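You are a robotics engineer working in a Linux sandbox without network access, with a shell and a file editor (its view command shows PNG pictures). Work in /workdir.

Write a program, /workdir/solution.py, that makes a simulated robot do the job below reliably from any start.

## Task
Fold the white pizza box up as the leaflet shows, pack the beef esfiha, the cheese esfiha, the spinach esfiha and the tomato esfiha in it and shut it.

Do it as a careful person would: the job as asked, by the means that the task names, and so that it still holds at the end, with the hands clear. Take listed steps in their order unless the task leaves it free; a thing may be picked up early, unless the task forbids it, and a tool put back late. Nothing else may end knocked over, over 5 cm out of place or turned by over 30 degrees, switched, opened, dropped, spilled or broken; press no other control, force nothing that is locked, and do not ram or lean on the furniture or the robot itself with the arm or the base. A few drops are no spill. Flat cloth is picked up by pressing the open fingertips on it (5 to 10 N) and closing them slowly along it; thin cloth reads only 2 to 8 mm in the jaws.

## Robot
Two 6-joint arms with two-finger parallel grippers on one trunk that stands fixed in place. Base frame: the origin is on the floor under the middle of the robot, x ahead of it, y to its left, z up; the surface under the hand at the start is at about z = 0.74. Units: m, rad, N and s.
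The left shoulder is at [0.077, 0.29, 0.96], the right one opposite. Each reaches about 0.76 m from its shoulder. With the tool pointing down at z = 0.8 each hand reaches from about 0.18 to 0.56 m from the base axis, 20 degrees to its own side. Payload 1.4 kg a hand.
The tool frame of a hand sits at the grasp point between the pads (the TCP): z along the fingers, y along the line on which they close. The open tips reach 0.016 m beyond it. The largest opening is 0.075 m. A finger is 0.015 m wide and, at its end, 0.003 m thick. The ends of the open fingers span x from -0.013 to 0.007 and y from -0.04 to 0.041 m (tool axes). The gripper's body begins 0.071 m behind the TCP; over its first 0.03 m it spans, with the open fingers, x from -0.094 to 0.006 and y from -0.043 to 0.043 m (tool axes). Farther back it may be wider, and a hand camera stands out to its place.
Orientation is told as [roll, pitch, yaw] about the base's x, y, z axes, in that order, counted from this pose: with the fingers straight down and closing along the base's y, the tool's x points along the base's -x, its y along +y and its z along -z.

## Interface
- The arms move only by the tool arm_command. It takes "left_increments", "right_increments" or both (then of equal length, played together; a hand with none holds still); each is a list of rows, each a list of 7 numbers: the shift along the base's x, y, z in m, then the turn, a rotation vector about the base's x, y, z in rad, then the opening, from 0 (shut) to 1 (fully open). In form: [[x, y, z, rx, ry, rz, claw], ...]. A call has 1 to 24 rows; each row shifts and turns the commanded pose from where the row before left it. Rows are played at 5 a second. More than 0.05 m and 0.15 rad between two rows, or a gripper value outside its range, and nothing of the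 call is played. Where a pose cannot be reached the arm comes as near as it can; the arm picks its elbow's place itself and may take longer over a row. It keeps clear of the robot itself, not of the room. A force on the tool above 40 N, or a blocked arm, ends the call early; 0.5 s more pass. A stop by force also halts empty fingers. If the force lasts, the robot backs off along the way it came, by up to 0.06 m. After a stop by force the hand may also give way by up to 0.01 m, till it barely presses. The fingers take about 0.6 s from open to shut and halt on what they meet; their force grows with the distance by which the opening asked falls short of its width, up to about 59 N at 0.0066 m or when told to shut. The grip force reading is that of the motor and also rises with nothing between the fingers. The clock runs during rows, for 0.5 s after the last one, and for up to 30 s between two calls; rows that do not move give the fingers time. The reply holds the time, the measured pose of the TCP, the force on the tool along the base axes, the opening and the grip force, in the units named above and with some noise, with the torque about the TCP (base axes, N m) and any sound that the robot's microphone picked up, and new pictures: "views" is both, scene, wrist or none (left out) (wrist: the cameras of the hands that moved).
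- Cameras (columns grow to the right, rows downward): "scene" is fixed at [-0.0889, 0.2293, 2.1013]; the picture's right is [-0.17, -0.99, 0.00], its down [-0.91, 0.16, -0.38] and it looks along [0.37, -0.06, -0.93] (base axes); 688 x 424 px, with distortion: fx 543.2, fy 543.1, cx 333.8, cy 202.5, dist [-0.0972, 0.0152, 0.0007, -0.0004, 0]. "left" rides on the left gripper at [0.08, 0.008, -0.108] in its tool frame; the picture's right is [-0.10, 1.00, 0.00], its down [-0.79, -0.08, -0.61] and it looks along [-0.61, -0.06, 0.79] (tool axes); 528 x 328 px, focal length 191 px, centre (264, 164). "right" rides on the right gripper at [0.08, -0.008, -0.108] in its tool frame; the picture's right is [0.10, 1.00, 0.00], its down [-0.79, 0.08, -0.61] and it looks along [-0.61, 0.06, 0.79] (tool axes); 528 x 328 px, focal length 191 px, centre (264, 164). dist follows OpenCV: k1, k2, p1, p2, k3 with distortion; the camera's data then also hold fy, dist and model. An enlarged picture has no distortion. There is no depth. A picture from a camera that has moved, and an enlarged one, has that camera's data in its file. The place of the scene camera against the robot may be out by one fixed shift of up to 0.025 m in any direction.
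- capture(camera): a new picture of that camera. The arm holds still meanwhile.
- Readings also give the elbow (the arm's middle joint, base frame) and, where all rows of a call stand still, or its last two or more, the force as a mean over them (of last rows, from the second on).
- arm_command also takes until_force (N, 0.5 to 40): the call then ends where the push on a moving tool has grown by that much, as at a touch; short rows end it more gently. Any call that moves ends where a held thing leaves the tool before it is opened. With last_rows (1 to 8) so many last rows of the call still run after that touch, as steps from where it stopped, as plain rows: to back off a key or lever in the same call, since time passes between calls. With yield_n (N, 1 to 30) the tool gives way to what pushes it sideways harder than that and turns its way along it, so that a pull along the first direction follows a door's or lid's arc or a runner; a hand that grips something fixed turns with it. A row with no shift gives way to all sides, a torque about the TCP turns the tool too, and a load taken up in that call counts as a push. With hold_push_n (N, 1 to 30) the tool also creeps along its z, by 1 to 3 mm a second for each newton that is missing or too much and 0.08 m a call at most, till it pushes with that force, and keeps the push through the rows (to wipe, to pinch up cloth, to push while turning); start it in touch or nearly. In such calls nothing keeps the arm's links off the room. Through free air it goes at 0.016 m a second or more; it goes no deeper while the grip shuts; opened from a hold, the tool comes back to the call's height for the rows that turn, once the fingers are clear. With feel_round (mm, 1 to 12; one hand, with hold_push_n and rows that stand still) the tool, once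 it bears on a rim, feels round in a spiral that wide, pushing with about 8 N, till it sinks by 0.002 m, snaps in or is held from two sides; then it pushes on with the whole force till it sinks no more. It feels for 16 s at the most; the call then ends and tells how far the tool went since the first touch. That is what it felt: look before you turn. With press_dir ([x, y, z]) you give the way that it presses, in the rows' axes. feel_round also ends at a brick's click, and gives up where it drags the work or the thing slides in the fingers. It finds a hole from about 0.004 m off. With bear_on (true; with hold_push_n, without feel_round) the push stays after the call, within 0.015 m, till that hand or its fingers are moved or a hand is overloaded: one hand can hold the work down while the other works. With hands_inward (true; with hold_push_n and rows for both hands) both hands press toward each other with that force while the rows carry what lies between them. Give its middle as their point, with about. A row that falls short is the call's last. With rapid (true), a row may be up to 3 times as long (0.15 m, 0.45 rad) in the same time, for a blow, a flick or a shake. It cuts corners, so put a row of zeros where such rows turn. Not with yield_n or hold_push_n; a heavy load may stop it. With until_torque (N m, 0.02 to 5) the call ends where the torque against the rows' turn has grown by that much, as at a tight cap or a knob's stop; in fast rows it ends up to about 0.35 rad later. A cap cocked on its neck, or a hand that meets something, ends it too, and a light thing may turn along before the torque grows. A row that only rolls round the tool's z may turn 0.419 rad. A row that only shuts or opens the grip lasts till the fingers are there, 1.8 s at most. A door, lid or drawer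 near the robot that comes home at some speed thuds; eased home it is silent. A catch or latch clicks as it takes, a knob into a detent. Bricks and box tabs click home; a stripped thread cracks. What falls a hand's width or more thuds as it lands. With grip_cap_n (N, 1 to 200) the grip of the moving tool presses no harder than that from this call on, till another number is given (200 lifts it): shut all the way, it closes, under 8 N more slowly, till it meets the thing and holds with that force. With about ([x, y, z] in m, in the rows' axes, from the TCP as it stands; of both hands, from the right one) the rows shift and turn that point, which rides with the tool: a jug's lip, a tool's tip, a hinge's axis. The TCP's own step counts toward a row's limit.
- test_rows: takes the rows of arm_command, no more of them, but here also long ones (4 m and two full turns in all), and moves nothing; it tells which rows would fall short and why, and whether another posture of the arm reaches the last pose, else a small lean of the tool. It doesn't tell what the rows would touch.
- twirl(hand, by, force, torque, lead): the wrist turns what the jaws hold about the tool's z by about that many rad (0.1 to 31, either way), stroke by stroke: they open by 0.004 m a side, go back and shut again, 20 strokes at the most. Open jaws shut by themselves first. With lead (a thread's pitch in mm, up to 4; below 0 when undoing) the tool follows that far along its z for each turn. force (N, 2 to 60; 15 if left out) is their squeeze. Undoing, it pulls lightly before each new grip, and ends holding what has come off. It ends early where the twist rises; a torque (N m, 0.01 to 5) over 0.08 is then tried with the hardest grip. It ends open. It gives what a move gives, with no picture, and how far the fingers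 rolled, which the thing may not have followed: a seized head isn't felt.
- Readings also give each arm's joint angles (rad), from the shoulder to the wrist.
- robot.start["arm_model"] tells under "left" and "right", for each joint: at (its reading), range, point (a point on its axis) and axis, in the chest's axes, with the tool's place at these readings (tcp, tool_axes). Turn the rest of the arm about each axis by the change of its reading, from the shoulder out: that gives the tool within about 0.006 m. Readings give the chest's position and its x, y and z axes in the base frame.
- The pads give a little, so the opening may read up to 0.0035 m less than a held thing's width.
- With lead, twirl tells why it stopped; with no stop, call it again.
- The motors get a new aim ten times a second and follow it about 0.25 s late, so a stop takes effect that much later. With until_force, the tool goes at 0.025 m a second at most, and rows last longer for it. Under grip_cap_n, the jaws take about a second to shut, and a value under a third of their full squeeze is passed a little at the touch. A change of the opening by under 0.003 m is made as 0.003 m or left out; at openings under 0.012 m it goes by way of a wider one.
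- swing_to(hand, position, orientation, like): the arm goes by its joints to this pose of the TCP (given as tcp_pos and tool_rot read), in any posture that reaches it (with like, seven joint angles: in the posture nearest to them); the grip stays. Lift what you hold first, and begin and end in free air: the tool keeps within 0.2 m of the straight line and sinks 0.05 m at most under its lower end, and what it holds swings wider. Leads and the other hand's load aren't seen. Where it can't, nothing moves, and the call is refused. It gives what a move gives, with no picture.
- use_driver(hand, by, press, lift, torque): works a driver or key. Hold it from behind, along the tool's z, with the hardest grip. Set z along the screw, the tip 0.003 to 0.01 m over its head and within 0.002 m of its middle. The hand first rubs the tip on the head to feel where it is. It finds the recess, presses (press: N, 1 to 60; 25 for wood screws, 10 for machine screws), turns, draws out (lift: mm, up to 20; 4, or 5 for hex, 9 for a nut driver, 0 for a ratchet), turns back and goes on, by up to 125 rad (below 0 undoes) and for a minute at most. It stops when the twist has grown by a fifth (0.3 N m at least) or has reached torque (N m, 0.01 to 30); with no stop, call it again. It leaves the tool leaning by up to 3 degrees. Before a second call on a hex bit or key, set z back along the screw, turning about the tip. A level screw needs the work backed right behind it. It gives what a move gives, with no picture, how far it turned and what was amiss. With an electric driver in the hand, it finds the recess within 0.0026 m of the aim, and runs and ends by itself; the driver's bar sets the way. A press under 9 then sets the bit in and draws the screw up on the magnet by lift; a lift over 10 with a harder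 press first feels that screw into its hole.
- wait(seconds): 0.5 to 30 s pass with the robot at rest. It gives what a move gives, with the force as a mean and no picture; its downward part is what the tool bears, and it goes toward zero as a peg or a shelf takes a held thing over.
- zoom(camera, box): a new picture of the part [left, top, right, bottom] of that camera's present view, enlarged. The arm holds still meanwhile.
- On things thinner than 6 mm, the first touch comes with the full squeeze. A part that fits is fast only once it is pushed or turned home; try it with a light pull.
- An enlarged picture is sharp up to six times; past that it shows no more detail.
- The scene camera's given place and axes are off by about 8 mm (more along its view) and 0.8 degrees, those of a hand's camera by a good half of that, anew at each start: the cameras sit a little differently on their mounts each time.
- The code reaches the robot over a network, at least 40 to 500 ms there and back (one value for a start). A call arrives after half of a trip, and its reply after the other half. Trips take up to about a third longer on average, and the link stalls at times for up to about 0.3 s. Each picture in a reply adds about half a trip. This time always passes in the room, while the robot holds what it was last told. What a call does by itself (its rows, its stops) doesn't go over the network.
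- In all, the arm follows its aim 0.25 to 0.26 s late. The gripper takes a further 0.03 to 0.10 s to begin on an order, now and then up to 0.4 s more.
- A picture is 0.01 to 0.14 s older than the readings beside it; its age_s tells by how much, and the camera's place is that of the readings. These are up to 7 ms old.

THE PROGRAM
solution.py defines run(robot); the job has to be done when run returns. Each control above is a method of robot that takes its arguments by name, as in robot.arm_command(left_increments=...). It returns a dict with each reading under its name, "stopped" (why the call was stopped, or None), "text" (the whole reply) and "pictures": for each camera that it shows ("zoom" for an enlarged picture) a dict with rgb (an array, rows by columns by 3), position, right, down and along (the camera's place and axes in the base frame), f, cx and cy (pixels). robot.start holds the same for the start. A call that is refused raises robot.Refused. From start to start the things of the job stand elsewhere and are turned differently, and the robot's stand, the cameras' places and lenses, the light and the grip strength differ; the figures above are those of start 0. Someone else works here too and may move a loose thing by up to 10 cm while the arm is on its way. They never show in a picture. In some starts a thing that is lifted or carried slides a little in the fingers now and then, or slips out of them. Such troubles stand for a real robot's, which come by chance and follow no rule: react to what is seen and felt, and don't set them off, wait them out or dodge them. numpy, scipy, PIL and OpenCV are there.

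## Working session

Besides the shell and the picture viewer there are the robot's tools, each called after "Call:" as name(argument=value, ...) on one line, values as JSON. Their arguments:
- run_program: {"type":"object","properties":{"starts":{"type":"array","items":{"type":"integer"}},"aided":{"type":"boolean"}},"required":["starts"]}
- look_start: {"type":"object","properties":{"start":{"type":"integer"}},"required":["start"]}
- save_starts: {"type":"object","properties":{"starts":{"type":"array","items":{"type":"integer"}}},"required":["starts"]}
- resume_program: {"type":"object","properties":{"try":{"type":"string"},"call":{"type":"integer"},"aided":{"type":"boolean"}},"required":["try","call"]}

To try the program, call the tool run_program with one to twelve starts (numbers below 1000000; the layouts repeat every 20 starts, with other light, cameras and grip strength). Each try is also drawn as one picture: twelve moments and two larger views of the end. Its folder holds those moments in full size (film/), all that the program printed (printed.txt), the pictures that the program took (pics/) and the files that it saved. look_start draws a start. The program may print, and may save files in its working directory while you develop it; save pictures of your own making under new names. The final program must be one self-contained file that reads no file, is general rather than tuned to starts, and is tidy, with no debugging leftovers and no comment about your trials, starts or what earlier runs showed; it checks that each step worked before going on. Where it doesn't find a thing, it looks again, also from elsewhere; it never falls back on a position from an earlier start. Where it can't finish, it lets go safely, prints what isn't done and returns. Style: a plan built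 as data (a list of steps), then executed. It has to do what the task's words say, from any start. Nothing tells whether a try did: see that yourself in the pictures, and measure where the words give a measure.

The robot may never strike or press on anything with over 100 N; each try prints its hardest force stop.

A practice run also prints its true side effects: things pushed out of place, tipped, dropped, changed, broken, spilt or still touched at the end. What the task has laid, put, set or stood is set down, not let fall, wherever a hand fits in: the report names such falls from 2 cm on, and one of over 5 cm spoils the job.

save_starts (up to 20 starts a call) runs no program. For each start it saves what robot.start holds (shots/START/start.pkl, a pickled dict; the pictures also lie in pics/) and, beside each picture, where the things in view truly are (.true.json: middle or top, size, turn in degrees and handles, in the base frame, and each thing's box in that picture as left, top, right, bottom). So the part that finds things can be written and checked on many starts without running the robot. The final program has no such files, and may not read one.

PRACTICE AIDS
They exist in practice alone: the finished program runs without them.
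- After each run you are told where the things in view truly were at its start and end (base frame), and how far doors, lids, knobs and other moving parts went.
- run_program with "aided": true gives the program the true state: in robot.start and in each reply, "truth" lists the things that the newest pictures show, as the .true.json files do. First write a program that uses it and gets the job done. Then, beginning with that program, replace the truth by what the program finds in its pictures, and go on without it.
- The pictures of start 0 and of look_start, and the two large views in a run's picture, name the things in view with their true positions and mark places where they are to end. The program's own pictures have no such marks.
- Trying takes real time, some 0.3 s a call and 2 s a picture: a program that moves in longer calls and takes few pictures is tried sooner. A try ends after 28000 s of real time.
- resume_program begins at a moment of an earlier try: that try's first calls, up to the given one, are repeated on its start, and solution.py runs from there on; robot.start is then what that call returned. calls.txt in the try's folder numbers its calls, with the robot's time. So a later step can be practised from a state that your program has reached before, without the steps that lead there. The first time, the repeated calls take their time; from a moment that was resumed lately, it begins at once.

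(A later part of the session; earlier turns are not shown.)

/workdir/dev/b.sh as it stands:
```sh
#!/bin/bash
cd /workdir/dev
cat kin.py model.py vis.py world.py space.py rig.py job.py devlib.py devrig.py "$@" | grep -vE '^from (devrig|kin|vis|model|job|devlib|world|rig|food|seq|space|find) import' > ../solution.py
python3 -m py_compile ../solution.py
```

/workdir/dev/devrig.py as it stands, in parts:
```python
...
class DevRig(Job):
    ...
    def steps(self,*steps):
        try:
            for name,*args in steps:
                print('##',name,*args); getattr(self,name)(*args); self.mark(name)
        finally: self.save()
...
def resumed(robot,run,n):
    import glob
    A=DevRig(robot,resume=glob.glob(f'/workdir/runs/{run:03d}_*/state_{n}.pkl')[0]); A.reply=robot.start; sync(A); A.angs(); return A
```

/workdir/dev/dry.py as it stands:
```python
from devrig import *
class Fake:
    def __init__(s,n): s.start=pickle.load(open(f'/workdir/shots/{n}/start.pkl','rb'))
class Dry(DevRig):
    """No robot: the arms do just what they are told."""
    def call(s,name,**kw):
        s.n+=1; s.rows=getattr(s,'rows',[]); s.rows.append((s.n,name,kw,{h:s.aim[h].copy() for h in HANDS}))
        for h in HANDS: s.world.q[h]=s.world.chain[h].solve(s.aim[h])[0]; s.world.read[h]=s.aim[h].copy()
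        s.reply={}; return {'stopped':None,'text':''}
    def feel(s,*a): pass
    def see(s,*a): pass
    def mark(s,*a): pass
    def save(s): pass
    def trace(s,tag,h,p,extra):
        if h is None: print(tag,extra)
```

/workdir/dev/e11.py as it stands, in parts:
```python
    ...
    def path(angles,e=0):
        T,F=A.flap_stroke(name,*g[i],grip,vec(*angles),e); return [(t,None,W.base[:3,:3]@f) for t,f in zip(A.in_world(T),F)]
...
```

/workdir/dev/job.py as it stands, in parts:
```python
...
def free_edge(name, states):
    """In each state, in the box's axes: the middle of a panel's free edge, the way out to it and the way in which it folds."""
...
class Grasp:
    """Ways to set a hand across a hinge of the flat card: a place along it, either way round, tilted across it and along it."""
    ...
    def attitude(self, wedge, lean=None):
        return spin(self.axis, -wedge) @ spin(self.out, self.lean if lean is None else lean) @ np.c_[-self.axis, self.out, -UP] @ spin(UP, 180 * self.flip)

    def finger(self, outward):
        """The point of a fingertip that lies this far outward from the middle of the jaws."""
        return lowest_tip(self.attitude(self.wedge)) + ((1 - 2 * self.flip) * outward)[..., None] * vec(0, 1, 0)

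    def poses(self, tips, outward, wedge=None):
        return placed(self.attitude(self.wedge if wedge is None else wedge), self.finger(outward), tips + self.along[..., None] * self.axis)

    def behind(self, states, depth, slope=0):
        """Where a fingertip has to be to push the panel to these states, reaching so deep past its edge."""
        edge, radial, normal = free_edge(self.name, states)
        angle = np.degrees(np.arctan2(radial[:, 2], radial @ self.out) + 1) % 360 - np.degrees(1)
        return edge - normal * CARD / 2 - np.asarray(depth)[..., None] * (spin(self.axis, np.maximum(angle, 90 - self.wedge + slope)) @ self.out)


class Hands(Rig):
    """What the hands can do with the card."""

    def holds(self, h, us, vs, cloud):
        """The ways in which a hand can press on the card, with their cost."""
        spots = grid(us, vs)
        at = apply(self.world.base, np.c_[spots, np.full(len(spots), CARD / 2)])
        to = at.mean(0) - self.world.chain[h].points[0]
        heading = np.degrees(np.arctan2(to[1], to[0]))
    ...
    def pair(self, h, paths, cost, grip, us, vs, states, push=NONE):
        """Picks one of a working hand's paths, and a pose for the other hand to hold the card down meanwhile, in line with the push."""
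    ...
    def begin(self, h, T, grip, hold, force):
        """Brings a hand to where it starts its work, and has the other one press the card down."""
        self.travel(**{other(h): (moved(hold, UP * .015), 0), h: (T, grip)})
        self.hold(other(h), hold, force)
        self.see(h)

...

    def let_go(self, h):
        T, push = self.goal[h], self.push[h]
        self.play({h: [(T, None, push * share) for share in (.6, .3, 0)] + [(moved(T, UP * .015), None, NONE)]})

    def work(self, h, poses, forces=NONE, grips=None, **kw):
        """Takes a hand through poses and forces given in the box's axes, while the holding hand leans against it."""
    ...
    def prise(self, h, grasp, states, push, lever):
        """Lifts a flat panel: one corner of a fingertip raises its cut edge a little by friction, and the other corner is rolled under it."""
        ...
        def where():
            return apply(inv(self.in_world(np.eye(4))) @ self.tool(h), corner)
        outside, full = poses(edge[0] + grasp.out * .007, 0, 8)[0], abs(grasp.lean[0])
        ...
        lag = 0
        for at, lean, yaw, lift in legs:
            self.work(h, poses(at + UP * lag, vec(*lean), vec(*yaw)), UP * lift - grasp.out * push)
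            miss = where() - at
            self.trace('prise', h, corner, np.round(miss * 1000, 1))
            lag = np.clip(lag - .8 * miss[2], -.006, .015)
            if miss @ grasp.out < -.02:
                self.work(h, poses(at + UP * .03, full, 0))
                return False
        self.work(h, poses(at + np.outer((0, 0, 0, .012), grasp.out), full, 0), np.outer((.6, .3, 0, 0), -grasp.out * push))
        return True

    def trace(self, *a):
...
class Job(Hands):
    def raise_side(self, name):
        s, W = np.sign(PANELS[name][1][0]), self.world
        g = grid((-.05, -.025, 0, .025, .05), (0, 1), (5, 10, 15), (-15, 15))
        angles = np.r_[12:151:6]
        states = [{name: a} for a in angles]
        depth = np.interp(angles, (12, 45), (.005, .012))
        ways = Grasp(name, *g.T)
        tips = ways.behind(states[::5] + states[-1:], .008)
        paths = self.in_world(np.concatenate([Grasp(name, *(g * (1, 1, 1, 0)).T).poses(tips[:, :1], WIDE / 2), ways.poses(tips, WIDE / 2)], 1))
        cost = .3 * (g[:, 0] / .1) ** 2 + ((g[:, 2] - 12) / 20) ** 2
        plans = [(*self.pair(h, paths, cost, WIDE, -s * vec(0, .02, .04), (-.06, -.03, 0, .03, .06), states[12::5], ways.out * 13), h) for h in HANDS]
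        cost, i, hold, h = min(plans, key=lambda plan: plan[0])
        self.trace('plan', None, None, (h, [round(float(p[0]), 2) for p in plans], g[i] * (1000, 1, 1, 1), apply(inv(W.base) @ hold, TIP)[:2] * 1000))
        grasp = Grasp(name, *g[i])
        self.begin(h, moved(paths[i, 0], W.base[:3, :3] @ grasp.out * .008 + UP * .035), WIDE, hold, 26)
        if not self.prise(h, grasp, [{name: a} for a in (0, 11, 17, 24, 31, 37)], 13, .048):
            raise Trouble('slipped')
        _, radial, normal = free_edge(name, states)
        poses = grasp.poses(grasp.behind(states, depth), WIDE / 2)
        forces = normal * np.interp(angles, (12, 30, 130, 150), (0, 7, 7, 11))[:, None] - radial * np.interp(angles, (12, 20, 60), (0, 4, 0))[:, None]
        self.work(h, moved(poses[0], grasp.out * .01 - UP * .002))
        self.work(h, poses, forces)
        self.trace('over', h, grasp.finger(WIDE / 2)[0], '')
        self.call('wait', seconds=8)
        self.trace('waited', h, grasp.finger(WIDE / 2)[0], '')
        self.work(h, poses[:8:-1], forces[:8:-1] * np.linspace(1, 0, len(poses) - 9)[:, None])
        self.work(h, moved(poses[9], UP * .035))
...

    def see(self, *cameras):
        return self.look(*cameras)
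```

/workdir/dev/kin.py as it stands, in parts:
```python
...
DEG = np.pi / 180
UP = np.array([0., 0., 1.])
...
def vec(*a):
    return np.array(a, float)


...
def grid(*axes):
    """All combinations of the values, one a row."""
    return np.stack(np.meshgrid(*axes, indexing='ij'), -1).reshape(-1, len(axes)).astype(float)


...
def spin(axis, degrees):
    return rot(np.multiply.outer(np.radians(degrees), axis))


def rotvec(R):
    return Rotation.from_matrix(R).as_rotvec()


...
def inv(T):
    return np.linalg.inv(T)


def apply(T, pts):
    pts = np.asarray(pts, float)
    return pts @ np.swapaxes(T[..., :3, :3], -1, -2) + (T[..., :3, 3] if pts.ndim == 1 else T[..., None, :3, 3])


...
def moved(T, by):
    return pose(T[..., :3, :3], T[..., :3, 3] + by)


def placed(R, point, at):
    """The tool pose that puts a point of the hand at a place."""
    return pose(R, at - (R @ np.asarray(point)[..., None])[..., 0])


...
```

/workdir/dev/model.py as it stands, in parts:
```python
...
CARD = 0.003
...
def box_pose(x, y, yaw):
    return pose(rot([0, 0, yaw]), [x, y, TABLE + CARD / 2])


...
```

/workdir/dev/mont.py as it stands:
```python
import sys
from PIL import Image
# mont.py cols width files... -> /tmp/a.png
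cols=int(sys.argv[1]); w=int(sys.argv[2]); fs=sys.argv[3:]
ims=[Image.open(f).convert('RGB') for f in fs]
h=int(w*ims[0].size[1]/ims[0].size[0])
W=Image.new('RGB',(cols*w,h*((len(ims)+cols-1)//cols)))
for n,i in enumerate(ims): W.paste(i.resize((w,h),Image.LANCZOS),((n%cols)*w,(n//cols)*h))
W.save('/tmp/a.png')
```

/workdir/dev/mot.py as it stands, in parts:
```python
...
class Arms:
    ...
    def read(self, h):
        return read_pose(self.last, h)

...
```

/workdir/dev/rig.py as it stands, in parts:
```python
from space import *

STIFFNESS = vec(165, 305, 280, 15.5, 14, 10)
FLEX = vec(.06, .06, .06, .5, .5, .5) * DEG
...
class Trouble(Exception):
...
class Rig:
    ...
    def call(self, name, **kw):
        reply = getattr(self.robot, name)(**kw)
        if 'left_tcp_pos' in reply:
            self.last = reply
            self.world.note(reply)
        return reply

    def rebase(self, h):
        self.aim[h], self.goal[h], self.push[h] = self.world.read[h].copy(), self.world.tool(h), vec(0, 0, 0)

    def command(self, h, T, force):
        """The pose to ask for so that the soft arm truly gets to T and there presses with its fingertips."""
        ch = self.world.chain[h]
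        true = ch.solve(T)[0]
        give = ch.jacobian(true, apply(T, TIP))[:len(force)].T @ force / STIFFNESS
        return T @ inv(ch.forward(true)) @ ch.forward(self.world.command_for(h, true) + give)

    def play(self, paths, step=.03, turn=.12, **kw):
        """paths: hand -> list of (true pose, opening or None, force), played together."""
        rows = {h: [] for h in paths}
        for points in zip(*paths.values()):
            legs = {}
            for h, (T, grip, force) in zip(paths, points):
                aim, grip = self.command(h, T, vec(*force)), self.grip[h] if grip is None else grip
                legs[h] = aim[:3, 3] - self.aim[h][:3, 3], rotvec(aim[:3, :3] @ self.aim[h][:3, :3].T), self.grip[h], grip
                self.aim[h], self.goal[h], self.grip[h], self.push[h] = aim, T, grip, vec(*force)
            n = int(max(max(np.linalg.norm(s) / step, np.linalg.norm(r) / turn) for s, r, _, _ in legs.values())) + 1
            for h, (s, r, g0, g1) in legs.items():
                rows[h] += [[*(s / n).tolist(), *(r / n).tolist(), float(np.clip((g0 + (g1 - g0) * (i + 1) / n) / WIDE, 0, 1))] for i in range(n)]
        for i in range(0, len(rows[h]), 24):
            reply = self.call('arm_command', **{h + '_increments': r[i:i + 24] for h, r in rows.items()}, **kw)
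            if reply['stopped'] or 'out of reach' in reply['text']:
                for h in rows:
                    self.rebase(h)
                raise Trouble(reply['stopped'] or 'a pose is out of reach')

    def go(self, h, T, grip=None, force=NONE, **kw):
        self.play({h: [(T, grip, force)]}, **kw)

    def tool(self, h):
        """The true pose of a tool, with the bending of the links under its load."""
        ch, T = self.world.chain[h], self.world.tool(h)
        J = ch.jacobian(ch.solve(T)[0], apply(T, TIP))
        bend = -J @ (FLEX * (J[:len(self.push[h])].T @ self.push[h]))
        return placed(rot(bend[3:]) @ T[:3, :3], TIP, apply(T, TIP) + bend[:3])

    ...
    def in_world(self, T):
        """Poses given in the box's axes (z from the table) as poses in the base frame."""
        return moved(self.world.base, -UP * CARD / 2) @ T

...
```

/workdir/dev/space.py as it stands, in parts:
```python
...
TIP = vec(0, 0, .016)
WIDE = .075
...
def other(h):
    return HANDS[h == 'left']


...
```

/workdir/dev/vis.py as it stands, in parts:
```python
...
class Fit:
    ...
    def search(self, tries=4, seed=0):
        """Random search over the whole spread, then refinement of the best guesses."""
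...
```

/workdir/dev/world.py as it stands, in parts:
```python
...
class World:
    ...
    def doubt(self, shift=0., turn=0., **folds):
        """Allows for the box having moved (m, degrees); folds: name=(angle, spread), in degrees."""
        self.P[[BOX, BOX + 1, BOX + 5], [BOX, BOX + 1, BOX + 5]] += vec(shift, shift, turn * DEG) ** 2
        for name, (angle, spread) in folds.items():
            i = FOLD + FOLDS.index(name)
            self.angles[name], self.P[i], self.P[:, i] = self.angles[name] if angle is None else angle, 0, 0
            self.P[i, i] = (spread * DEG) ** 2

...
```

View /tmp/a.png

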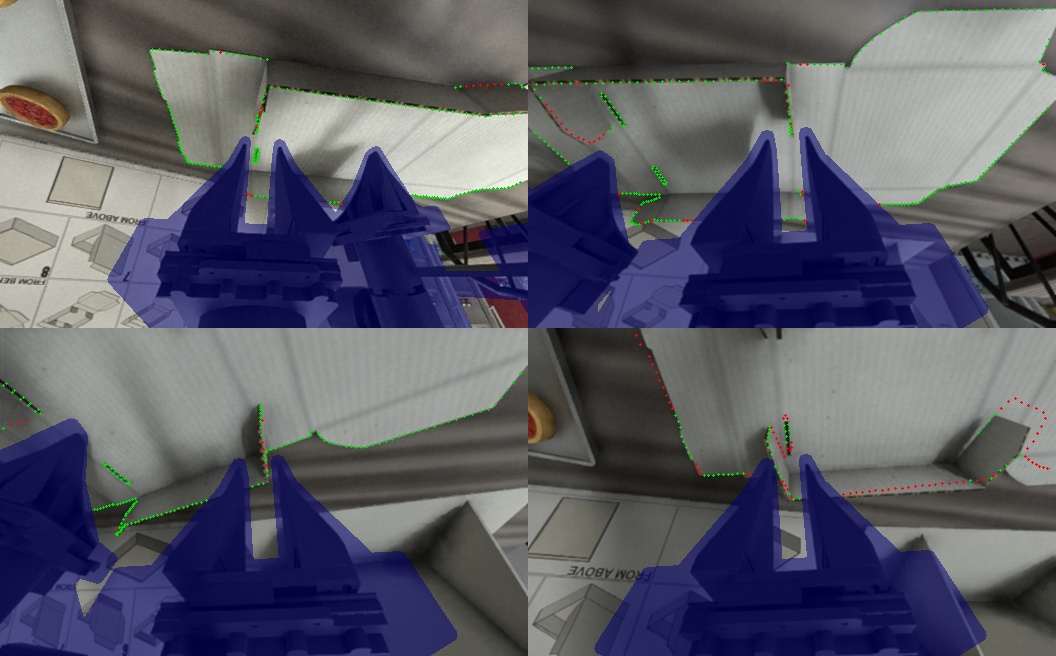

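```bash
cd /workdir/dev; python3 - <<'EOF'
s=open('job.py').read()
s=s.replace('''    def see(self, *cameras):
''','''    def roll_front(self):
        """Raises the front wall and rolls its end over the ears with one finger, then pinches the double wall till its tabs take."""
        W, h = self.world, 'right'
        # front, top, inner, tilt of the hand (degrees), opening (mm), push (N)
        table = vec((22, 0, 0, 30, 0, 0), (35, 3, 3, 30, 0, 3), (50, 4, 4, 30, 20, 3), (70, 4, 4, 30, 52, 3), (90, 6, 6, 28, 52, 4), (91, 20, 10, 26, 52, 8),
                    (91, 40, 8, 24, 54, 7), (91, 60, 8, 22, 56, 7), (91, 80, 8, 20, 56, 7), (90, 90, 15, 16, 52, 8), (90, 90, 30, 10, 44, 8),
                    (90, 90, 45, 4, 36, 7), (90, 90, 60, 0, 27, 5), (90, 90, 75, 0, 18, 3), (90, 90, 90, 0, 10, 0))
        states = [dict(zip(('front', 'top', 'inner'), row)) for row in table]
        wedges, grips, pushes = table[:, 3], table[:, 4] / 1000, table[:, 5]

        def rolling(along, flip, lean):
            grasp = Grasp('inner', along, flip, 30 + 0 * lean, lean)
            return grasp.poses(grasp.behind(states, .012, 11), -grips / 2 - .002 * (wedges > 12), wedges)
        g = grid((-.02, 0, .02), (0, 1), (5, 10, 15), (-15, 15), (-20, -10, 0, 10, 20))
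        ways = Grasp('inner', *g.T[:4])
        flat = ways.behind([{}], .002)
        paths = [Grasp('inner', *(g[:, :4] * (1, 1, 1, 0)).T).poses(flat, WIDE / 2), ways.poses(ways.behind([{}, {'front': 50}], .002), WIDE / 2)]
        paths = self.in_world(np.concatenate(paths + [rolling(0 * g[:, 0], g[:, 1], g[:, 4])[:, ::2]], 1))
        cost = .3 * (g[:, 0] / .1) ** 2 + ((g[:, 2] - 12) / 20) ** 2 + (g[:, 4] / 40) ** 2
        cost, i, hold = self.pair(h, paths, cost, .05, (-.05, -.025, 0, .025, .05), (0, .02, .04, .06), states[4::4], ways.out * 10)
        self.trace('plan', None, None, (cost, g[i] * (1000, 1, 1, 1, 1), apply(inv(W.base) @ hold, TIP)[:2] * 1000))
        grasp = Grasp('inner', *g[i, :4])
        self.begin(h, moved(paths[i, 0], W.base[:3, :3] @ grasp.out * .008 + UP * .035), WIDE, hold, 26)
        if not self.prise(h, grasp, [{'front': a, 'top': min(a, 4), 'inner': min(a, 4)} for a in (0, 4, 10, 17, 25, 35, 45)], 10, .1):
            raise Trouble('slipped')
        self.mark('prised')
        poses, forces = rolling(0, g[i, 1], g[i, 4]), free_edge('inner', states)[2] * pushes[:, None]
        self.work(h, moved(self.local(h), grasp.out * .03))
        self.work(h, moved(poses[0], grasp.out * .03 + UP * .015), grips=0)
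        self.work(h, moved(poses[0], grasp.out * .01))
        for k in range(len(poses)):
            self.work(h, poses[k], forces[k], grips[k])
            self.trace('roll', h, TIP, np.round((self.local(h) - poses[k])[1:3, 3] * 1000))
        self.work(h, poses[-1], grips=.005)
        self.trace('pinch', h, TIP, self.last[h + '_opening'] * 1000)
        self.work(h, poses[-1], grips=.03)
        self.work(h, moved(poses[-1], UP * .06))
        self.let_go(other(h))
        W.doubt(.002, .5, front=(90, 5), top=(90, 5), inner=(90, 5), fearN=(90, 2), fearF=(90, 2), sideN=(90, 2), sideF=(90, 2))
        self.see(h)

    def see(self, *cameras):
''')
s=s.replace("""            return apply(inv(self.in_world(np.eye(4))) @ self.tool(h), corner)""","""            return apply(self.local(h), corner)""")
s=s.replace('''    def let_go(self, h):''','''    def local(self, h):
        """The true pose of a tool in the box's axes."""
        return inv(self.in_world(np.eye(4))) @ self.tool(h)

    def let_go(self, h):''')
open('job.py','w').write(s)
EOF
cat > t29.py <<'EOF'
from dry import *
import sys
class Stop(Exception): pass
class D(DevRig):
    def trace(s,tag,h,p,extra):
        print(extra,end=' | '); raise Stop
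A=D(Fake(17),resume='/workdir/runs/040_start17/state_166.pkl')
for x,y,yaw in [(.398,.155,10),(.41,.2,0),(.35,.15,0),(.41,.12,0),(.45,.15,0)]:
    A.world.base=box_pose(x,y,yaw*DEG); print((x,y,yaw),end=' ')
    t=time.time()
    try: A.roll_front()
    except Stop: print('%.1fs'%(time.time()-t))
EOF
python3 t29.py
```

```text
(0.398, 0.155, 10) (np.float64(0.11458074876175682), array([ 0.,  1., 10., 15., 10.]), array([-4. , 36.6])) | 5.2s
(0.41, 0.2, 0) (np.float64(0.30052359434159165), array([ 0.,  1., 10., 15., 20.]), array([-0.5, 39.2])) | 5.6s
(0.35, 0.15, 0) (np.float64(0.0505404020500155), array([  0.,   1.,  10., -15.,   0.]), array([-0.6, 39.3])) | 9.0s
(0.41, 0.12, 0) (np.float64(0.0518003907964055), array([ 0.,  1., 10., 15.,  0.]), array([-3.6, 36.2])) | 7.0s
(0.45, 0.15, 0) (np.float64(0.3005322623562016), array([ 0.,  1., 10., 15., 20.]), array([-0.6, 39.2])) | 5.6s
```

```bash
cd /workdir/dev; cat > e13.py <<'EOF'
def run(robot):
    A=resumed(robot,40,166); A.mute=('felt',)
    A.steps(('roll_front',))
EOF
./b.sh e13.py
```

```text
(no output)
```

Call:
resume_program(try="040_start17", call=166, aided=true)

```text
start 17: the program crashed; ended at 347 s after 27 calls; force stops 0; side effects: esfiha box is still touched; picture: runs/041_start17/film.png
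truly, at the start (base frame, m): white pizza box middle [0.381, 0.153, 0.741], turned 14.0 degrees; beef esfiha middle [0.253, -0.211, 0.752], turned -97.0 degrees; white pizza box inside top [0.381, 0.155, 0.743], turned 14.0 degrees; cheese esfiha middle [0.327, -0.163, 0.752], turned -27.0 degrees; spinach esfiha middle [0.388, -0.227, 0.752], turned 43.0 degrees; tomato esfiha middle [0.462, -0.179, 0.752], turned 113.0 degrees; esfiha tray middle [0.358, -0.195, 0.744], turned -97.0 degrees; white pizza box left side middle [0.269, 0.125, 0.741], turned to 0.0 degrees (shut 90.0, open 0.0); white pizza box left front ear middle [0.299, 0.006, 0.741], turned to -0.0 degrees (shut 90.0, open 0.0); white pizza box front wall middle [0.41, 0.036, 0.741], turned to -0.0 degrees (shut 90.0, open 0.0); white pizza box wall top middle [0.417, 0.009, 0.741], turned to -0.0 degrees (shut 90.0, open 0.0); white pizza box inner wall middle [0.424, -0.017, 0.741], turned to 0.0 degrees (shut 90.0, open 0.0); white pizza box left back ear middle [0.24, 0.242, 0.741], turned to 0.0 degrees (shut 90.0, open 0.0); white pizza box back wall middle [0.352, 0.27, 0.741], turned to -0.0 degrees (shut 90.0, open 0.0); white pizza box right side middle [0.494, 0.181, 0.741], turned to 0.0 degrees (shut 90.0, open 0.0); white pizza box right front ear middle [0.523, 0.062, 0.741], turned to -0.0 degrees (shut 90.0, open 0.0)
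truly, at the end (base frame, m): white pizza box middle [0.398, 0.155, 0.741], turned 10.0 degrees; beef esfiha middle [0.253, -0.211, 0.752], turned -97.0 degrees; white pizza box inside top [0.398, 0.157, 0.743], turned 10.0 degrees; cheese esfiha middle [0.327, -0.163, 0.752], turned -27.0 degrees; tomato esfiha middle [0.462, -0.179, 0.752], turned 113.0 degrees; white pizza box back wall middle [0.378, 0.274, 0.741], turned to 0.2 degrees (shut 90.0, open 0.0); white pizza box left back ear middle [0.316, 0.238, 0.767], turned to 84.3 degrees (shut 90.0, open 0.0); white pizza box right back ear middle [0.448, 0.266, 0.768], turned to 73.0 degrees (shut 90.0, open 0.0); white pizza box left side middle [0.306, 0.139, 0.766], turned to 85.3 degrees (shut 90.0, open 0.0); white pizza box right side middle [0.491, 0.171, 0.766], turned to 84.2 degrees (shut 90.0, open 0.0); white pizza box inner wall middle [0.427, -0.013, 0.764], turned to 0.0 degrees (shut 90.0, open 0.0); white pizza box wall top middle [0.423, 0.01, 0.751], turned to 22.3 degrees (shut 90.0, open 0.0); white pizza box left front ear middle [0.351, 0.049, 0.768], turned to 83.7 degrees (shut 90.0, open 0.0); white pizza box front wall middle [0.419, 0.036, 0.745], turned to 8.7 degrees (shut 90.0, open 0.0); white pizza box right front ear middle [0.48, 0.068, 0.768], turned to 76.8 degrees (shut 90.0, open 0.0); white pizza box lid middle [0.358, 0.388, 0.742], turned to -0.1 degrees (shut 90.0, open 0.0)
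truly, parts that move: white pizza box left side turns from 90 (shut) to 0 (open) degrees: 0 at the start, 0 to 86.2 on the way, 85.3 at the end; white pizza box left front ear turns from 90 (shut) to 0 (open) degrees: -0 at the start, -12 to 144.8 on the way, 83.7 at the end; white pizza box front wall turns from 90 (shut) to 0 (open) degrees: -0 at the start, -4.9 to 30.3 on the way, 8.7 at the end; white pizza box wall top turns from 90 (shut) to 0 (open) degrees: -0 at the start, -0.2 to 52.4 on the way, 22.3 at the end; white pizza box inner wall turns from 90 (shut) to 0 (open) degrees: 0 at the start, 0 to 14.5 on the way, 0 at the end; white pizza box left back ear turns from 90 (shut) to 0 (open) degrees: 0 at the start, -12 to 145.6 on the way, 84.3 at the end; white pizza box back wall turns from 90 (shut) to 0 (open) degrees: -0 at the start, -0.7 to 1 on the way, 0.2 at the end; white pizza box right side turns from 90 (shut) to 0 (open) degrees: 0 at the start, 0 to 89.2 on the way, 84.2 at the end
## roll_front
plan (np.float64(0.11457673407555422), array([ 0.,  1., 10., 15., 10.]), array([-4. , 36.6]))
175 see r 0.82 [-2.2 -0.3  0.   0.1] front=0(-1)
182 in r [   1.5 -195.8    1.5] F [ 9. -6. -2.]  top=0 [-0. -0.]
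183 prise r [   1.1 -195.8    2.8] F [ -3. -11.  -1.] [ 0.5  1.2 -0.2] front=2 [-0. -0.]
184 prise r [   0.5 -196.     3.8] F [ 2. -8. -2.] [ 0.5  1.2 -0.7]  [-0.   0.2]
185 prise r [   0.5 -196.1    4.5] F [ 2. -8. -1.] [ 0.5  1.1 -0.5]  [-0.   0.2]
186 prise r [  -0.8 -197.9    7. ] F [ 6. -8. -0.] [-0.8 -0.7  2. ] top=2 front=3 [-0.   0.2]
187 prise r [  -0.7 -197.    13.7] F [  0. -10.  -0.] [-0.7 -0.7 -0.1] inner=3 top=4 front=5 [-0.   0.2]
188 prise r [  -0.4 -195.1   23.4] F [ 1. -9. -1.] [-0.4 -0.6 -0.8] inner=6 top=7 front=7 [-0.   0.2]
189 prise r [  -0.3 -190.3   36.6] F [-0. -8.  0.] [-0.3  0.7  0.8] inner=11 top=12 front=10 [-0.   0.2]
190 prise r [   0.1 -183.4   48.7] F [-1. -8.  0.] [0.1 1.9 0.1] inner=14 top=18 front=14 [-0.   0.2]
191 prise r [   0.8 -162.9   63.8] F [ 1. -4. -0.] [ 0.8 12.8  0.5] top=46 [-0.   0.2]
192 prise r [   1.2 -142.    77.8] F [ 5. -1. -1.] [ 1.1 21.9  1.7] inner=12 top=52 front=30 [-0.   0.2]
Traceback (most recent call last):
  File "solution.py", line 1215, in run
    A.steps(('roll_front',))
    ~~~~~~~^^^^^^^^^^^^^^^^^
  File "solution.py", line 1190, in steps
    print('##',name,*args); getattr(self,name)(*args); self.mark(name)
                            ~~~~~~~~~~~~~~~~~~^^^^^^^
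  File "solution.py", line 1078, in roll_front
    raise Trouble('slipped')
<run_path>.Trouble: slipped
```

```bash
cd /workdir/dev; python3 - <<'EOF'
s=open('job.py').read()
a=s.index("    def poses(self, tips, outward"); b=s.index("class Hands(Rig)")
s=s[:a]+'''    def pushing(self, states, depth, outward=WIDE / 2, wedge=None):
        """Poses in which a fingertip, so deep past the panel's edge, holds it in these states: the outer finger's pad, or the inner one's back."""
        wedge = self.wedge if wedge is None else wedge
        edge, radial, normal = free_edge(self.name, states)
        angle = np.degrees(np.arctan2(radial[:, 2], radial @ self.out) + 1) % 360 - np.degrees(1)
        face = spin(self.axis, np.maximum(angle, 90 - wedge + 11 * (outward <= 0))) @ self.out
        tips = edge - normal * CARD / 2 - np.asarray(depth)[..., None] * face + self.along[..., None] * self.axis
        return placed(self.attitude(wedge), self.finger(outward), tips)

    def level(self):
        return Grasp(self.name, *(a[..., 0] for a in (self.along, self.flip, self.wedge, 0 * self.lean)))


'''+s[b:]
s=s.replace('''        self.work(h, poses(at + np.outer((0, 0, 0, .012), grasp.out), full, 0), np.outer((.6, .3, 0, 0), -grasp.out * push))
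        return True
''','')
s=s.replace('''                return False
''','''                raise Trouble('the edge slipped off the finger')
''')
s=s.replace('''        tips = ways.behind(states[::5] + states[-1:], .008)
        paths = self.in_world(np.concatenate([Grasp(name, *(g * (1, 1, 1, 0)).T).poses(tips[:, :1], WIDE / 2), ways.poses(tips, WIDE / 2)], 1))
''','''        paths = self.in_world(np.concatenate([ways.level().pushing([{}], 0), ways.pushing(states[::5] + states[-1:], .008)], 1))
''')
s=s.replace('''        if not self.prise(h, grasp, [{name: a} for a in (0, 11, 17, 24, 31, 37)], 13, .048):
            raise Trouble('slipped')
''','''        self.prise(h, grasp, [{name: a} for a in (0, 11, 17, 24, 31, 37)], 13, .048)
        self.work(h, moved(self.local(h), np.outer((0, 0, 0, .012), grasp.out)), np.outer((.6, .3, 0, 0), -grasp.out * 13))
''')
s=s.replace("poses = grasp.poses(grasp.behind(states, depth), WIDE / 2)","poses = grasp.pushing(states, depth)")
a=s.index("        # front, top, inner, tilt of"); b=s.index("        self.work(h, poses[-1], grips=.005)")
s=s[:a]+'''        # front, top, inner, tilt of the hand (degrees), depth or opening (mm), push on the face and toward the box (N)
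        rise = vec((3, 2, 1, 25, 4, 1, 7), (4, 3, 2, 42, 7, 1, 6), (8, 6, 5, 42, 18, 1.5, 5), (14, 8, 7, 42, 20, 3.5, 1), (25, 8, 7, 42, 20, 3.5, 0),
                   (40, 7, 6, 40, 20, 3, 0), (55, 5, 5, 35, 20, 3, 0), (70, 5, 5, 28, 20, 3, 0), (90, 6, 6, 20, 18, 4, 0))
        roll = vec((40, 0, 0, 30, 52, 0, 0), (65, 3, 3, 30, 52, 2, 0), (90, 6, 6, 28, 52, 4, 0), (91, 20, 10, 26, 52, 7, 0), (91, 40, 8, 24, 54, 6, 0),
                   (91, 60, 8, 22, 56, 6, 0), (91, 80, 8, 20, 56, 6, 0), (90, 90, 15, 16, 52, 7, 0), (90, 90, 30, 10, 44, 7, 0), (90, 90, 45, 4, 36, 6, 0),
                   (90, 90, 60, 0, 27, 4, 0), (90, 90, 75, 0, 18, 2, 0), (90, 90, 90, 0, 10, 0, 0))

        def states(table):
            return [dict(zip(('front', 'top', 'inner'), row)) for row in table]

        def forces(table):
            return free_edge('inner', states(table))[2] * table[:, 5:6] + np.outer(table[:, 6], (0, 1, 0))

        def rising(grasp):
            return grasp.pushing(states(rise), rise[:, 4] / 1000, wedge=rise[:, 3])

        def rolling(flip, lean):
            return Grasp('inner', 0 * flip, flip, 0 * flip, lean).pushing(states(roll), .012, -roll[:, 4] / 2000 - .002 * (roll[:, 3] > 12), roll[:, 3])
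        g = grid((-.02, 0, .02), (0, 1), (5, 10, 15), (-15, 15), (-20, -10, 0, 10, 20))
        ways = Grasp('inner', *g.T[:4])
        paths = self.in_world(np.concatenate([ways.level().pushing([{}], 0), rising(ways)[:, [1, 5, 8]], rolling(g[:, 1], g[:, 4])[:, ::2]], 1))
        cost = .3 * (g[:, 0] / .1) ** 2 + ((g[:, 2] - 12) / 20) ** 2 + (g[:, 4] / 40) ** 2
        cost, i, hold = self.pair(h, paths, cost, .05, (-.05, -.025, 0, .025, .05), (0, .02, .04, .06), states(roll)[2::4], ways.out * 10)
        self.trace('plan', None, None, (cost, g[i] * (1000, 1, 1, 1, 1), apply(inv(W.base) @ hold, TIP)[:2] * 1000))
        grasp = Grasp('inner', *g[i, :4])
        self.begin(h, moved(paths[i, 0], W.base[:3, :3] @ grasp.out * .008 + UP * .035), WIDE, hold, 26)
        self.prise(h, grasp, [{}], 10, .1)
        poses = rising(grasp)
        for k in range(len(poses)):
            self.work(h, poses[k], forces(rise)[k])
            self.trace('rise', h, TIP, np.round((self.local(h) - poses[k])[1:3, 3] * 1000))
        self.work(h, np.r_[poses[:4:-1], moved(poses[5:6], grasp.out * .02)])
        poses = rolling(g[i, 1], g[i, 4])
        self.work(h, moved(poses[0], grasp.out * .05), grips=roll[0, 4] / 1000)
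        for k in range(len(poses)):
            self.work(h, poses[k], forces(roll)[k], roll[k, 4] / 1000)
            self.trace('roll', h, TIP, np.round((self.local(h) - poses[k])[1:3, 3] * 1000))
'''+s[b:]
s=s.replace("self.work(h, np.r_[poses[:4:-1], moved(poses[5:6], grasp.out * .02)])","self.work(h, np.r_[poses[:4:-1], moved(poses[5], vec((0, -.02, 0), (0, -.09, 0)))])")
open('job.py','w').write(s)
EOF
python3 t29.py; ./b.sh e13.py
```

```text
(0.398, 0.155, 10) (np.float64(0.11458074876175686), array([ 0.,  1., 10., 15., 10.]), array([-4. , 36.6])) | 5.0s
(0.41, 0.2, 0) (np.float64(0.30052359434159165), array([ 0.,  1., 10., 15., 20.]), array([-0.5, 39.2])) | 6.1s
(0.35, 0.15, 0) (np.float64(0.0505404020500155), array([  0.,   1.,  10., -15.,   0.]), array([-0.6, 39.3])) | 7.7s
(0.41, 0.12, 0) (np.float64(0.0518003907964055), array([ 0.,  1., 10., 15.,  0.]), array([-3.6, 36.2])) | 5.5s
(0.45, 0.15, 0) (np.float64(0.3005322623562016), array([ 0.,  1., 10., 15., 20.]), array([-0.6, 39.2])) | 5.4s
```

Call:
resume_program(try="040_start17", call=166, aided=true)

```text
start 17: the program crashed; ended at 365 s after 42 calls; force stops 0; side effects: esfiha box is still touched; esfiha box front is still touched; esfiha box inner is still touched; picture: runs/042_start17/film.png
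truly, at the start (base frame, m): white pizza box middle [0.381, 0.153, 0.741], turned 14.0 degrees; beef esfiha middle [0.253, -0.211, 0.752], turned -97.0 degrees; white pizza box inside top [0.381, 0.155, 0.743], turned 14.0 degrees; cheese esfiha middle [0.327, -0.163, 0.752], turned -27.0 degrees; spinach esfiha middle [0.388, -0.227, 0.752], turned 43.0 degrees; tomato esfiha middle [0.462, -0.179, 0.752], turned 113.0 degrees; esfiha tray middle [0.358, -0.195, 0.744], turned -97.0 degrees; white pizza box left side middle [0.269, 0.125, 0.741], turned to 0.0 degrees (shut 90.0, open 0.0); white pizza box left front ear middle [0.299, 0.006, 0.741], turned to -0.0 degrees (shut 90.0, open 0.0); white pizza box front wall middle [0.41, 0.036, 0.741], turned to -0.0 degrees (shut 90.0, open 0.0); white pizza box wall top middle [0.417, 0.009, 0.741], turned to -0.0 degrees (shut 90.0, open 0.0); white pizza box inner wall middle [0.424, -0.017, 0.741], turned to 0.0 degrees (shut 90.0, open 0.0); white pizza box left back ear middle [0.24, 0.242, 0.741], turned to 0.0 degrees (shut 90.0, open 0.0); white pizza box back wall middle [0.352, 0.27, 0.741], turned to -0.0 degrees (shut 90.0, open 0.0); white pizza box right side middle [0.494, 0.181, 0.741], turned to 0.0 degrees (shut 90.0, open 0.0); white pizza box right front ear middle [0.523, 0.062, 0.741], turned to -0.0 degrees (shut 90.0, open 0.0)
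truly, at the end (base frame, m): white pizza box middle [0.398, 0.155, 0.741], turned 10.0 degrees; white pizza box inside top [0.398, 0.157, 0.743], turned 10.0 degrees; spinach esfiha middle [0.388, -0.227, 0.752], turned 43.0 degrees; tomato esfiha middle [0.462, -0.179, 0.752], turned 113.0 degrees; white pizza box wall top middle [0.414, 0.064, 0.79], turned to 76.2 degrees (shut 90.0, open 0.0); white pizza box inner wall middle [0.413, 0.072, 0.768], turned to 90.7 degrees (shut 90.0, open 0.0); white pizza box front wall middle [0.415, 0.06, 0.766], turned to 90.5 degrees (shut 90.0, open 0.0); white pizza box right front ear middle [0.476, 0.074, 0.766], turned to 90.0 degrees (shut 90.0, open 0.0); white pizza box left front ear middle [0.352, 0.052, 0.766], turned to 90.0 degrees (shut 90.0, open 0.0); white pizza box back wall middle [0.378, 0.274, 0.742], turned to 0.2 degrees (shut 90.0, open 0.0); white pizza box left back ear middle [0.318, 0.238, 0.766], turned to 84.3 degrees (shut 90.0, open 0.0); white pizza box right back ear middle [0.446, 0.266, 0.765], turned to 73.0 degrees (shut 90.0, open 0.0); white pizza box left side middle [0.308, 0.139, 0.766], turned to 88.9 degrees (shut 90.0, open 0.0); white pizza box right side middle [0.488, 0.171, 0.766], turned to 90.0 degrees (shut 90.0, open 0.0); white pizza box lid middle [0.358, 0.388, 0.742], turned to -0.2 degrees (shut 90.0, open 0.0); white pizza box left lid wing middle [0.253, 0.373, 0.742], turned to 0.0 degrees (shut 90.0, open 0.0)
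truly, parts that move: white pizza box left side turns from 90 (shut) to 0 (open) degrees: 0 at the start, 0 to 90 on the way, 88.9 at the end; white pizza box left front ear turns from 90 (shut) to 0 (open) degrees: -0 at the start, -0 to 108.5 on the way, 90 at the end; white pizza box front wall turns from 90 (shut) to 0 (open) degrees: -0 at the start, -1.2 to 92.3 on the way, 90.5 at the end; white pizza box wall top turns from 90 (shut) to 0 (open) degrees: -0 at the start, -0 to 97.3 on the way, 76.2 at the end; white pizza box inner wall turns from 90 (shut) to 0 (open) degrees: 0 at the start, 0 to 90.7 on the way, 90.7 at the end; white pizza box left back ear turns from 90 (shut) to 0 (open) degrees: 0 at the start, 0 to 84.4 on the way, 84.3 at the end; white pizza box back wall turns from 90 (shut) to 0 (open) degrees: -0 at the start, -0 to 0.2 on the way, 0.2 at the end; white pizza box right side turns from 90 (shut) to 0 (open) degrees: 0 at the start, 0 to 90 on the way, 90 at the end
sideF=81 [-0.   0.3]
193 rise r [  4.4 -85.2  96.5] F [-5. -4. -0.] [ 3. -1.] front=72 fearF=86 fearN=87 [-0.   0.3]
194 rise r [  4.9 -56.2  96.4] F [-5. -7. -2.] [ 1. -1.] top=8 front=91 fearF=91 fearN=91 [-0.   0.3]
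197 roll r [   5.4 -196.3   41.2] F [ 2.  0. -0.] [-1.  1.] inner=1 top=1 front=43 sideN=84 fearF=78 fearN=84 [-0.   0.3]
198 roll r [   6.2 -153.1   68.6] F [-0. -1. -3.] [ 4. -1.] front=68 fearF=84 sideF=80 fearN=86 [-0.   0.3]
199 roll r [   5.4 -111.1   78.5] F [-4. -5. -2.] [5. 1.] inner=7 top=8 front=91 fearF=91 fearN=92 [-0.   0.3]
200 roll r [  6.2 -96.9  75.2] F [ 7. -1.  1.] [6. 1.] inner=13 top=20 front=92 fearF=102 fearN=108 sideN=83 [-0.   0.3]
201 roll r [  5.6 -88.5  68.5] F [ 0. -4.  4.] [5. 1.] top=34 [-0.   0.3]
202 roll r [  6.7 -81.8  57.9] F [-4. -4.  5.] [5. 2.] top=52 fearN=106 [-0.   0.3]
203 roll r [  6.8 -78.8  46.4] F [-3. -2.  6.] [5. 3.] top=57 inner=29 fearN=102 sideF=83 [-0.   0.3]
204 roll r [  8.4 -83.1  34.2] F [-3. -1.  5.] [ 1. -1.] top=73 inner=40 front=89 fearF=93 fearN=93 sideN=87 sideF=87 [-0.   0.3]
205 roll r [  8.4 -85.3  30. ] F [-1.  1.  4.] [-3. -1.] top=87 inner=42 front=87 fearF=89 fearN=89 sideN=89 sideF=89 [-0.   0.3]
206 roll r [  8.2 -87.5  26.2] F [2. 3. 4.] [-4. -0.] top=97 inner=45 front=88 sideN=90 sideF=90 [-0.   0.3]
207 roll r [  8.2 -87.3  24.2] F [-1.  1.  4.] [-2.  2.] inner=54 [-0.   0.3]
STOP 208 stopped in row 1 (right hand): the held thing left the tool; the commanded pose is now the
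Traceback (most recent call last):
  File "solution.py", line 1222, in run
    A.steps(('roll_front',))
    ~~~~~~~^^^^^^^^^^^^^^^^^
  File "solution.py", line 1197, in steps
    print('##',name,*args); getattr(self,name)(*args); self.mark(name)
                            ~~~~~~~~~~~~~~~~~~^^^^^^^
  File "solution.py", line 1092, in roll_front
    self.work(h, poses[k], forces(roll)[k], roll[k, 4] / 1000)
    ~~~~~~~~~^^^^^^^^^^^^^^^^^^^^^^^^^^^^^^^^^^^^^^^^^^^^^^^^^
  File "solution.py", line 950, in work
    self.play(paths, **kw)
    ~~~~~~~~~^^^^^^^^^^^^^
  File "solution.py", line 737, in play
    raise Trouble(reply['stopped'] or 'a pose is out of reach')
<run_path>.Trouble: stopped in row 1 (right hand): the held thing left the tool; the commanded pose is now the measured one
```

```bash
cd /workdir/runs/042_start17; head -22 printed.txt | cut -c1-150; python3 -c "
import pickle
l=pickle.load(open('log.pkl','rb'))
for e in l[-3:]: print(e[3]['right_opening'],e[3]['right_finger_force'])
print(l[-1][3]['text'][:400])"; cd ../../dev; python3 mont.py 1 688 ../runs/042_start17/film/11*.png
```

```text
## roll_front
plan (np.float64(0.1145767340755542), array([ 0.,  1., 10., 15., 10.]), array([-4. , 36.6]))
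175 see r 0.83 [-2.2 -0.3  0.   0.2] front=0(-1)
181 in r [  -0.7 -196.     0.7] F [ 9. -6. -3.]   [-0.   0.3]
182 prise r [  -1.1 -196.3    2.9] F [ 6. -7. -0.] [-1.1  1.  -0.1] front=2 [-0.   0.3]
183 prise r [  -1.2 -196.5    4.8] F [ 3. -8. -2.] [-1.2  0.7  0.3] front=3 [-0.   0.3]
184 prise r [  -1.3 -196.5    4.8] F [ 3. -8. -1.] [-1.3  0.8 -0.2]  [-0.   0.3]
185 prise r [  -2.5 -197.8    6.6] F [ 3. -9.  2.] [-2.5 -0.5  1.6]  [-0.   0.3]
186 rise r [  -6.9 -161.5   19.2] F [ 5. -3. -3.] [ 1. -2.]  [-0.   0.3]
187 rise r [  -3.2 -161.2   32.6] F [ 2. -2. -1.] [4. 0.] inner=3 top=4 front=6 [-0.   0.3]
188 rise r [  -0.4 -153.9   34.2] F [-3. -4. -1.] [ 2. -2.] inner=5 top=5 front=9 [-0.   0.3]
189 rise r [   1.4 -148.3   46.8] F [-0. -3. -3.] [ 2. -1.] inner=7 top=8 front=14 [-0.   0.3]
190 rise r [   2.1 -138.7   65.8] F [-1. -3. -5.] [3. 1.] front=25 [-0.   0.3]
191 rise r [   3.1 -125.7   79.2] F [-1. -4. -1.] [ 2. -3.] inner=5 top=7 front=39 fearF=78 [-0.   0.3]
192 rise r [   3.7 -107.    89.7] F [-6. -5.  1.] [ 3. -2.] front=56 fearF=82 sideF=81 [-0.   0.3]
193 rise r [  4.4 -85.2  96.5] F [-5. -4. -0.] [ 3. -1.] front=72 fearF=86 fearN=87 [-0.   0.3]
194 rise r [  4.9 -56.2  96.4] F [-5. -7. -2.] [ 1. -1.] top=8 front=91 fearF=91 fearN=91 [-0.   0.3]
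197 roll r [   5.4 -196.3   41.2] F [ 2.  0. -0.] [-1.  1.] inner=1 top=1 front=43 sideN=84 fearF=78 fearN=84 [-0.   0.3]
198 roll r [   6.2 -153.1   68.6] F [-0. -1. -3.] [ 4. -1.] front=68 fearF=84 sideF=80 fearN=86 [-0.   0.3]
199 roll r [   5.4 -111.1   78.5] F [-4. -5. -2.] [5. 1.] inner=7 top=8 front=91 fearF=91 fearN=92 [-0.   0.3]
200 roll r [  6.2 -96.9  75.2] F [ 7. -1.  1.] [6. 1.] inner=13 top=20 front=92 fearF=102 fearN=108 sideN=83 [-0.   0.3]
201 roll r [  5.6 -88.5  68.5] F [ 0. -4.  4.] [5. 1.] top=34 [-0.   0.3]
0.0365 0.8
0.0252 2.1
0.0149 35.8
time_s: 365.0
left_tcp_pos: [0.3886, 0.1932, 0.76]
left_tool_rot: [-0.216, 0.105, 0.855]
left_force: [1.5, 1.7, 7.2]
left_torque: [-0.02, 0.0, 0.0]
left_opening: 0.0
left_finger_force: 44.9
left_joint angles: [0.11, 0.592, 0.0, 2.066, 0.361, 1.363, 0.99]
left_elbow: [0.2259, 0.2818, 1.179]
right_tcp_pos: [0.4166, 0.0875, 0.7864]
right_tool_rot: [0.073, -0.225, 0.11]
right_force: [-0.5, -4.0, 1.0]
```

View /tmp/a.png

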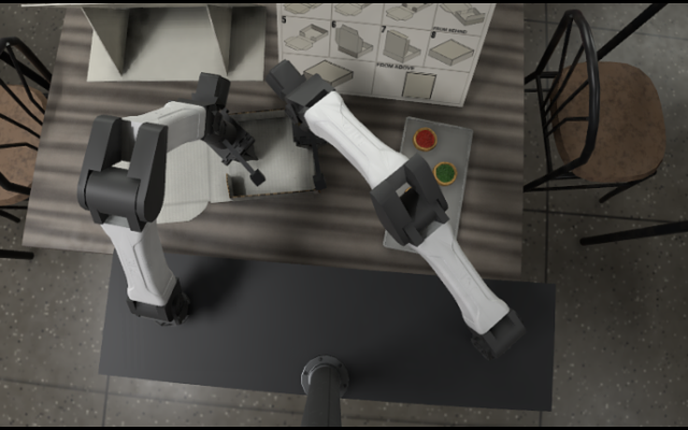

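```bash
cd /workdir/dev; python3 - <<'EOF'
s=open('rig.py').read()
a=s.index("    def play(self"); b=s.index("    def go(self")
s=s[:a]+'''    def play(self, paths, step=.03, turn=.12, carrying=False):
        """paths: hand -> list of (true pose, opening or None, force), played together."""
        rows, leg_of = {h: [] for h in paths}, []
        for k, points in enumerate(zip(*paths.values())):
            legs = {}
            for h, (T, grip, force) in zip(paths, points):
                aim, grip = self.command(h, T, vec(*force)), self.grip[h] if grip is None else grip
                legs[h] = aim[:3, 3] - self.aim[h][:3, 3], rotvec(aim[:3, :3] @ self.aim[h][:3, :3].T), self.grip[h], grip
                self.aim[h], self.goal[h], self.grip[h], self.push[h] = aim, T, grip, vec(*force)
            n = int(max(max(np.linalg.norm(s) / step, np.linalg.norm(r) / turn) for s, r, _, _ in legs.values())) + 1
            leg_of += [k] * n
            for h, (s, r, g0, g1) in legs.items():
                rows[h] += [[*(s / n).tolist(), *(r / n).tolist(), float(np.clip((g0 + (g1 - g0) * (i + 1) / n) / WIDE, 0, 1))] for i in range(n)]
        for i in range(0, len(leg_of), 24):
            reply = self.call('arm_command', **{h + '_increments': r[i:i + 24] for h, r in rows.items()})
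            if reply['stopped'] or 'out of reach' in reply['text']:
                why = reply['stopped'] or 'a pose is out of reach'
                at = re.search(r'row (\\d+)', why)
                at = min(i + (int(at[1]) - 1 if at else 23), len(leg_of) - 1)
                for h in rows:
                    self.rebase(h)
                    self.grip[h] = rows[h][at][6] * WIDE
                if carrying or 'left the tool' not in why:
                    raise Trouble(why)
                return self.play({h: path[leg_of[at]:] for h, path in paths.items()}, step, turn)

'''+s[b:]
s=s.replace("from space import *\n","from space import *\nimport re\n")
open('rig.py','w').write(s)
s=open('job.py').read()
s=s.replace("""        self.work(h, poses[-1], grips=.03)
""","""        self.work(h, poses[-1], grips=.03)
        self.trace('open', h, TIP, self.last[h + '_opening'] * 1000)
""").replace("""np.round((self.local(h) - poses[k])[1:3, 3] * 1000))
        self.work(h, poses[-1], grips=.005)""","""(np.round((self.local(h) - poses[k])[1:3, 3] * 1000), self.last[h + '_opening'], self.last[h + '_finger_force']))
        self.work(h, poses[-1], grips=.005)""")
open('job.py','w').write(s)
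EOF
cat > e13.py <<'EOF'
def run(robot):
    A=resumed(robot,40,166); A.mute=('felt','prise','rise')
    A.steps(('roll_front',))
EOF
./b.sh e13.py
```

```text
(no output)
```

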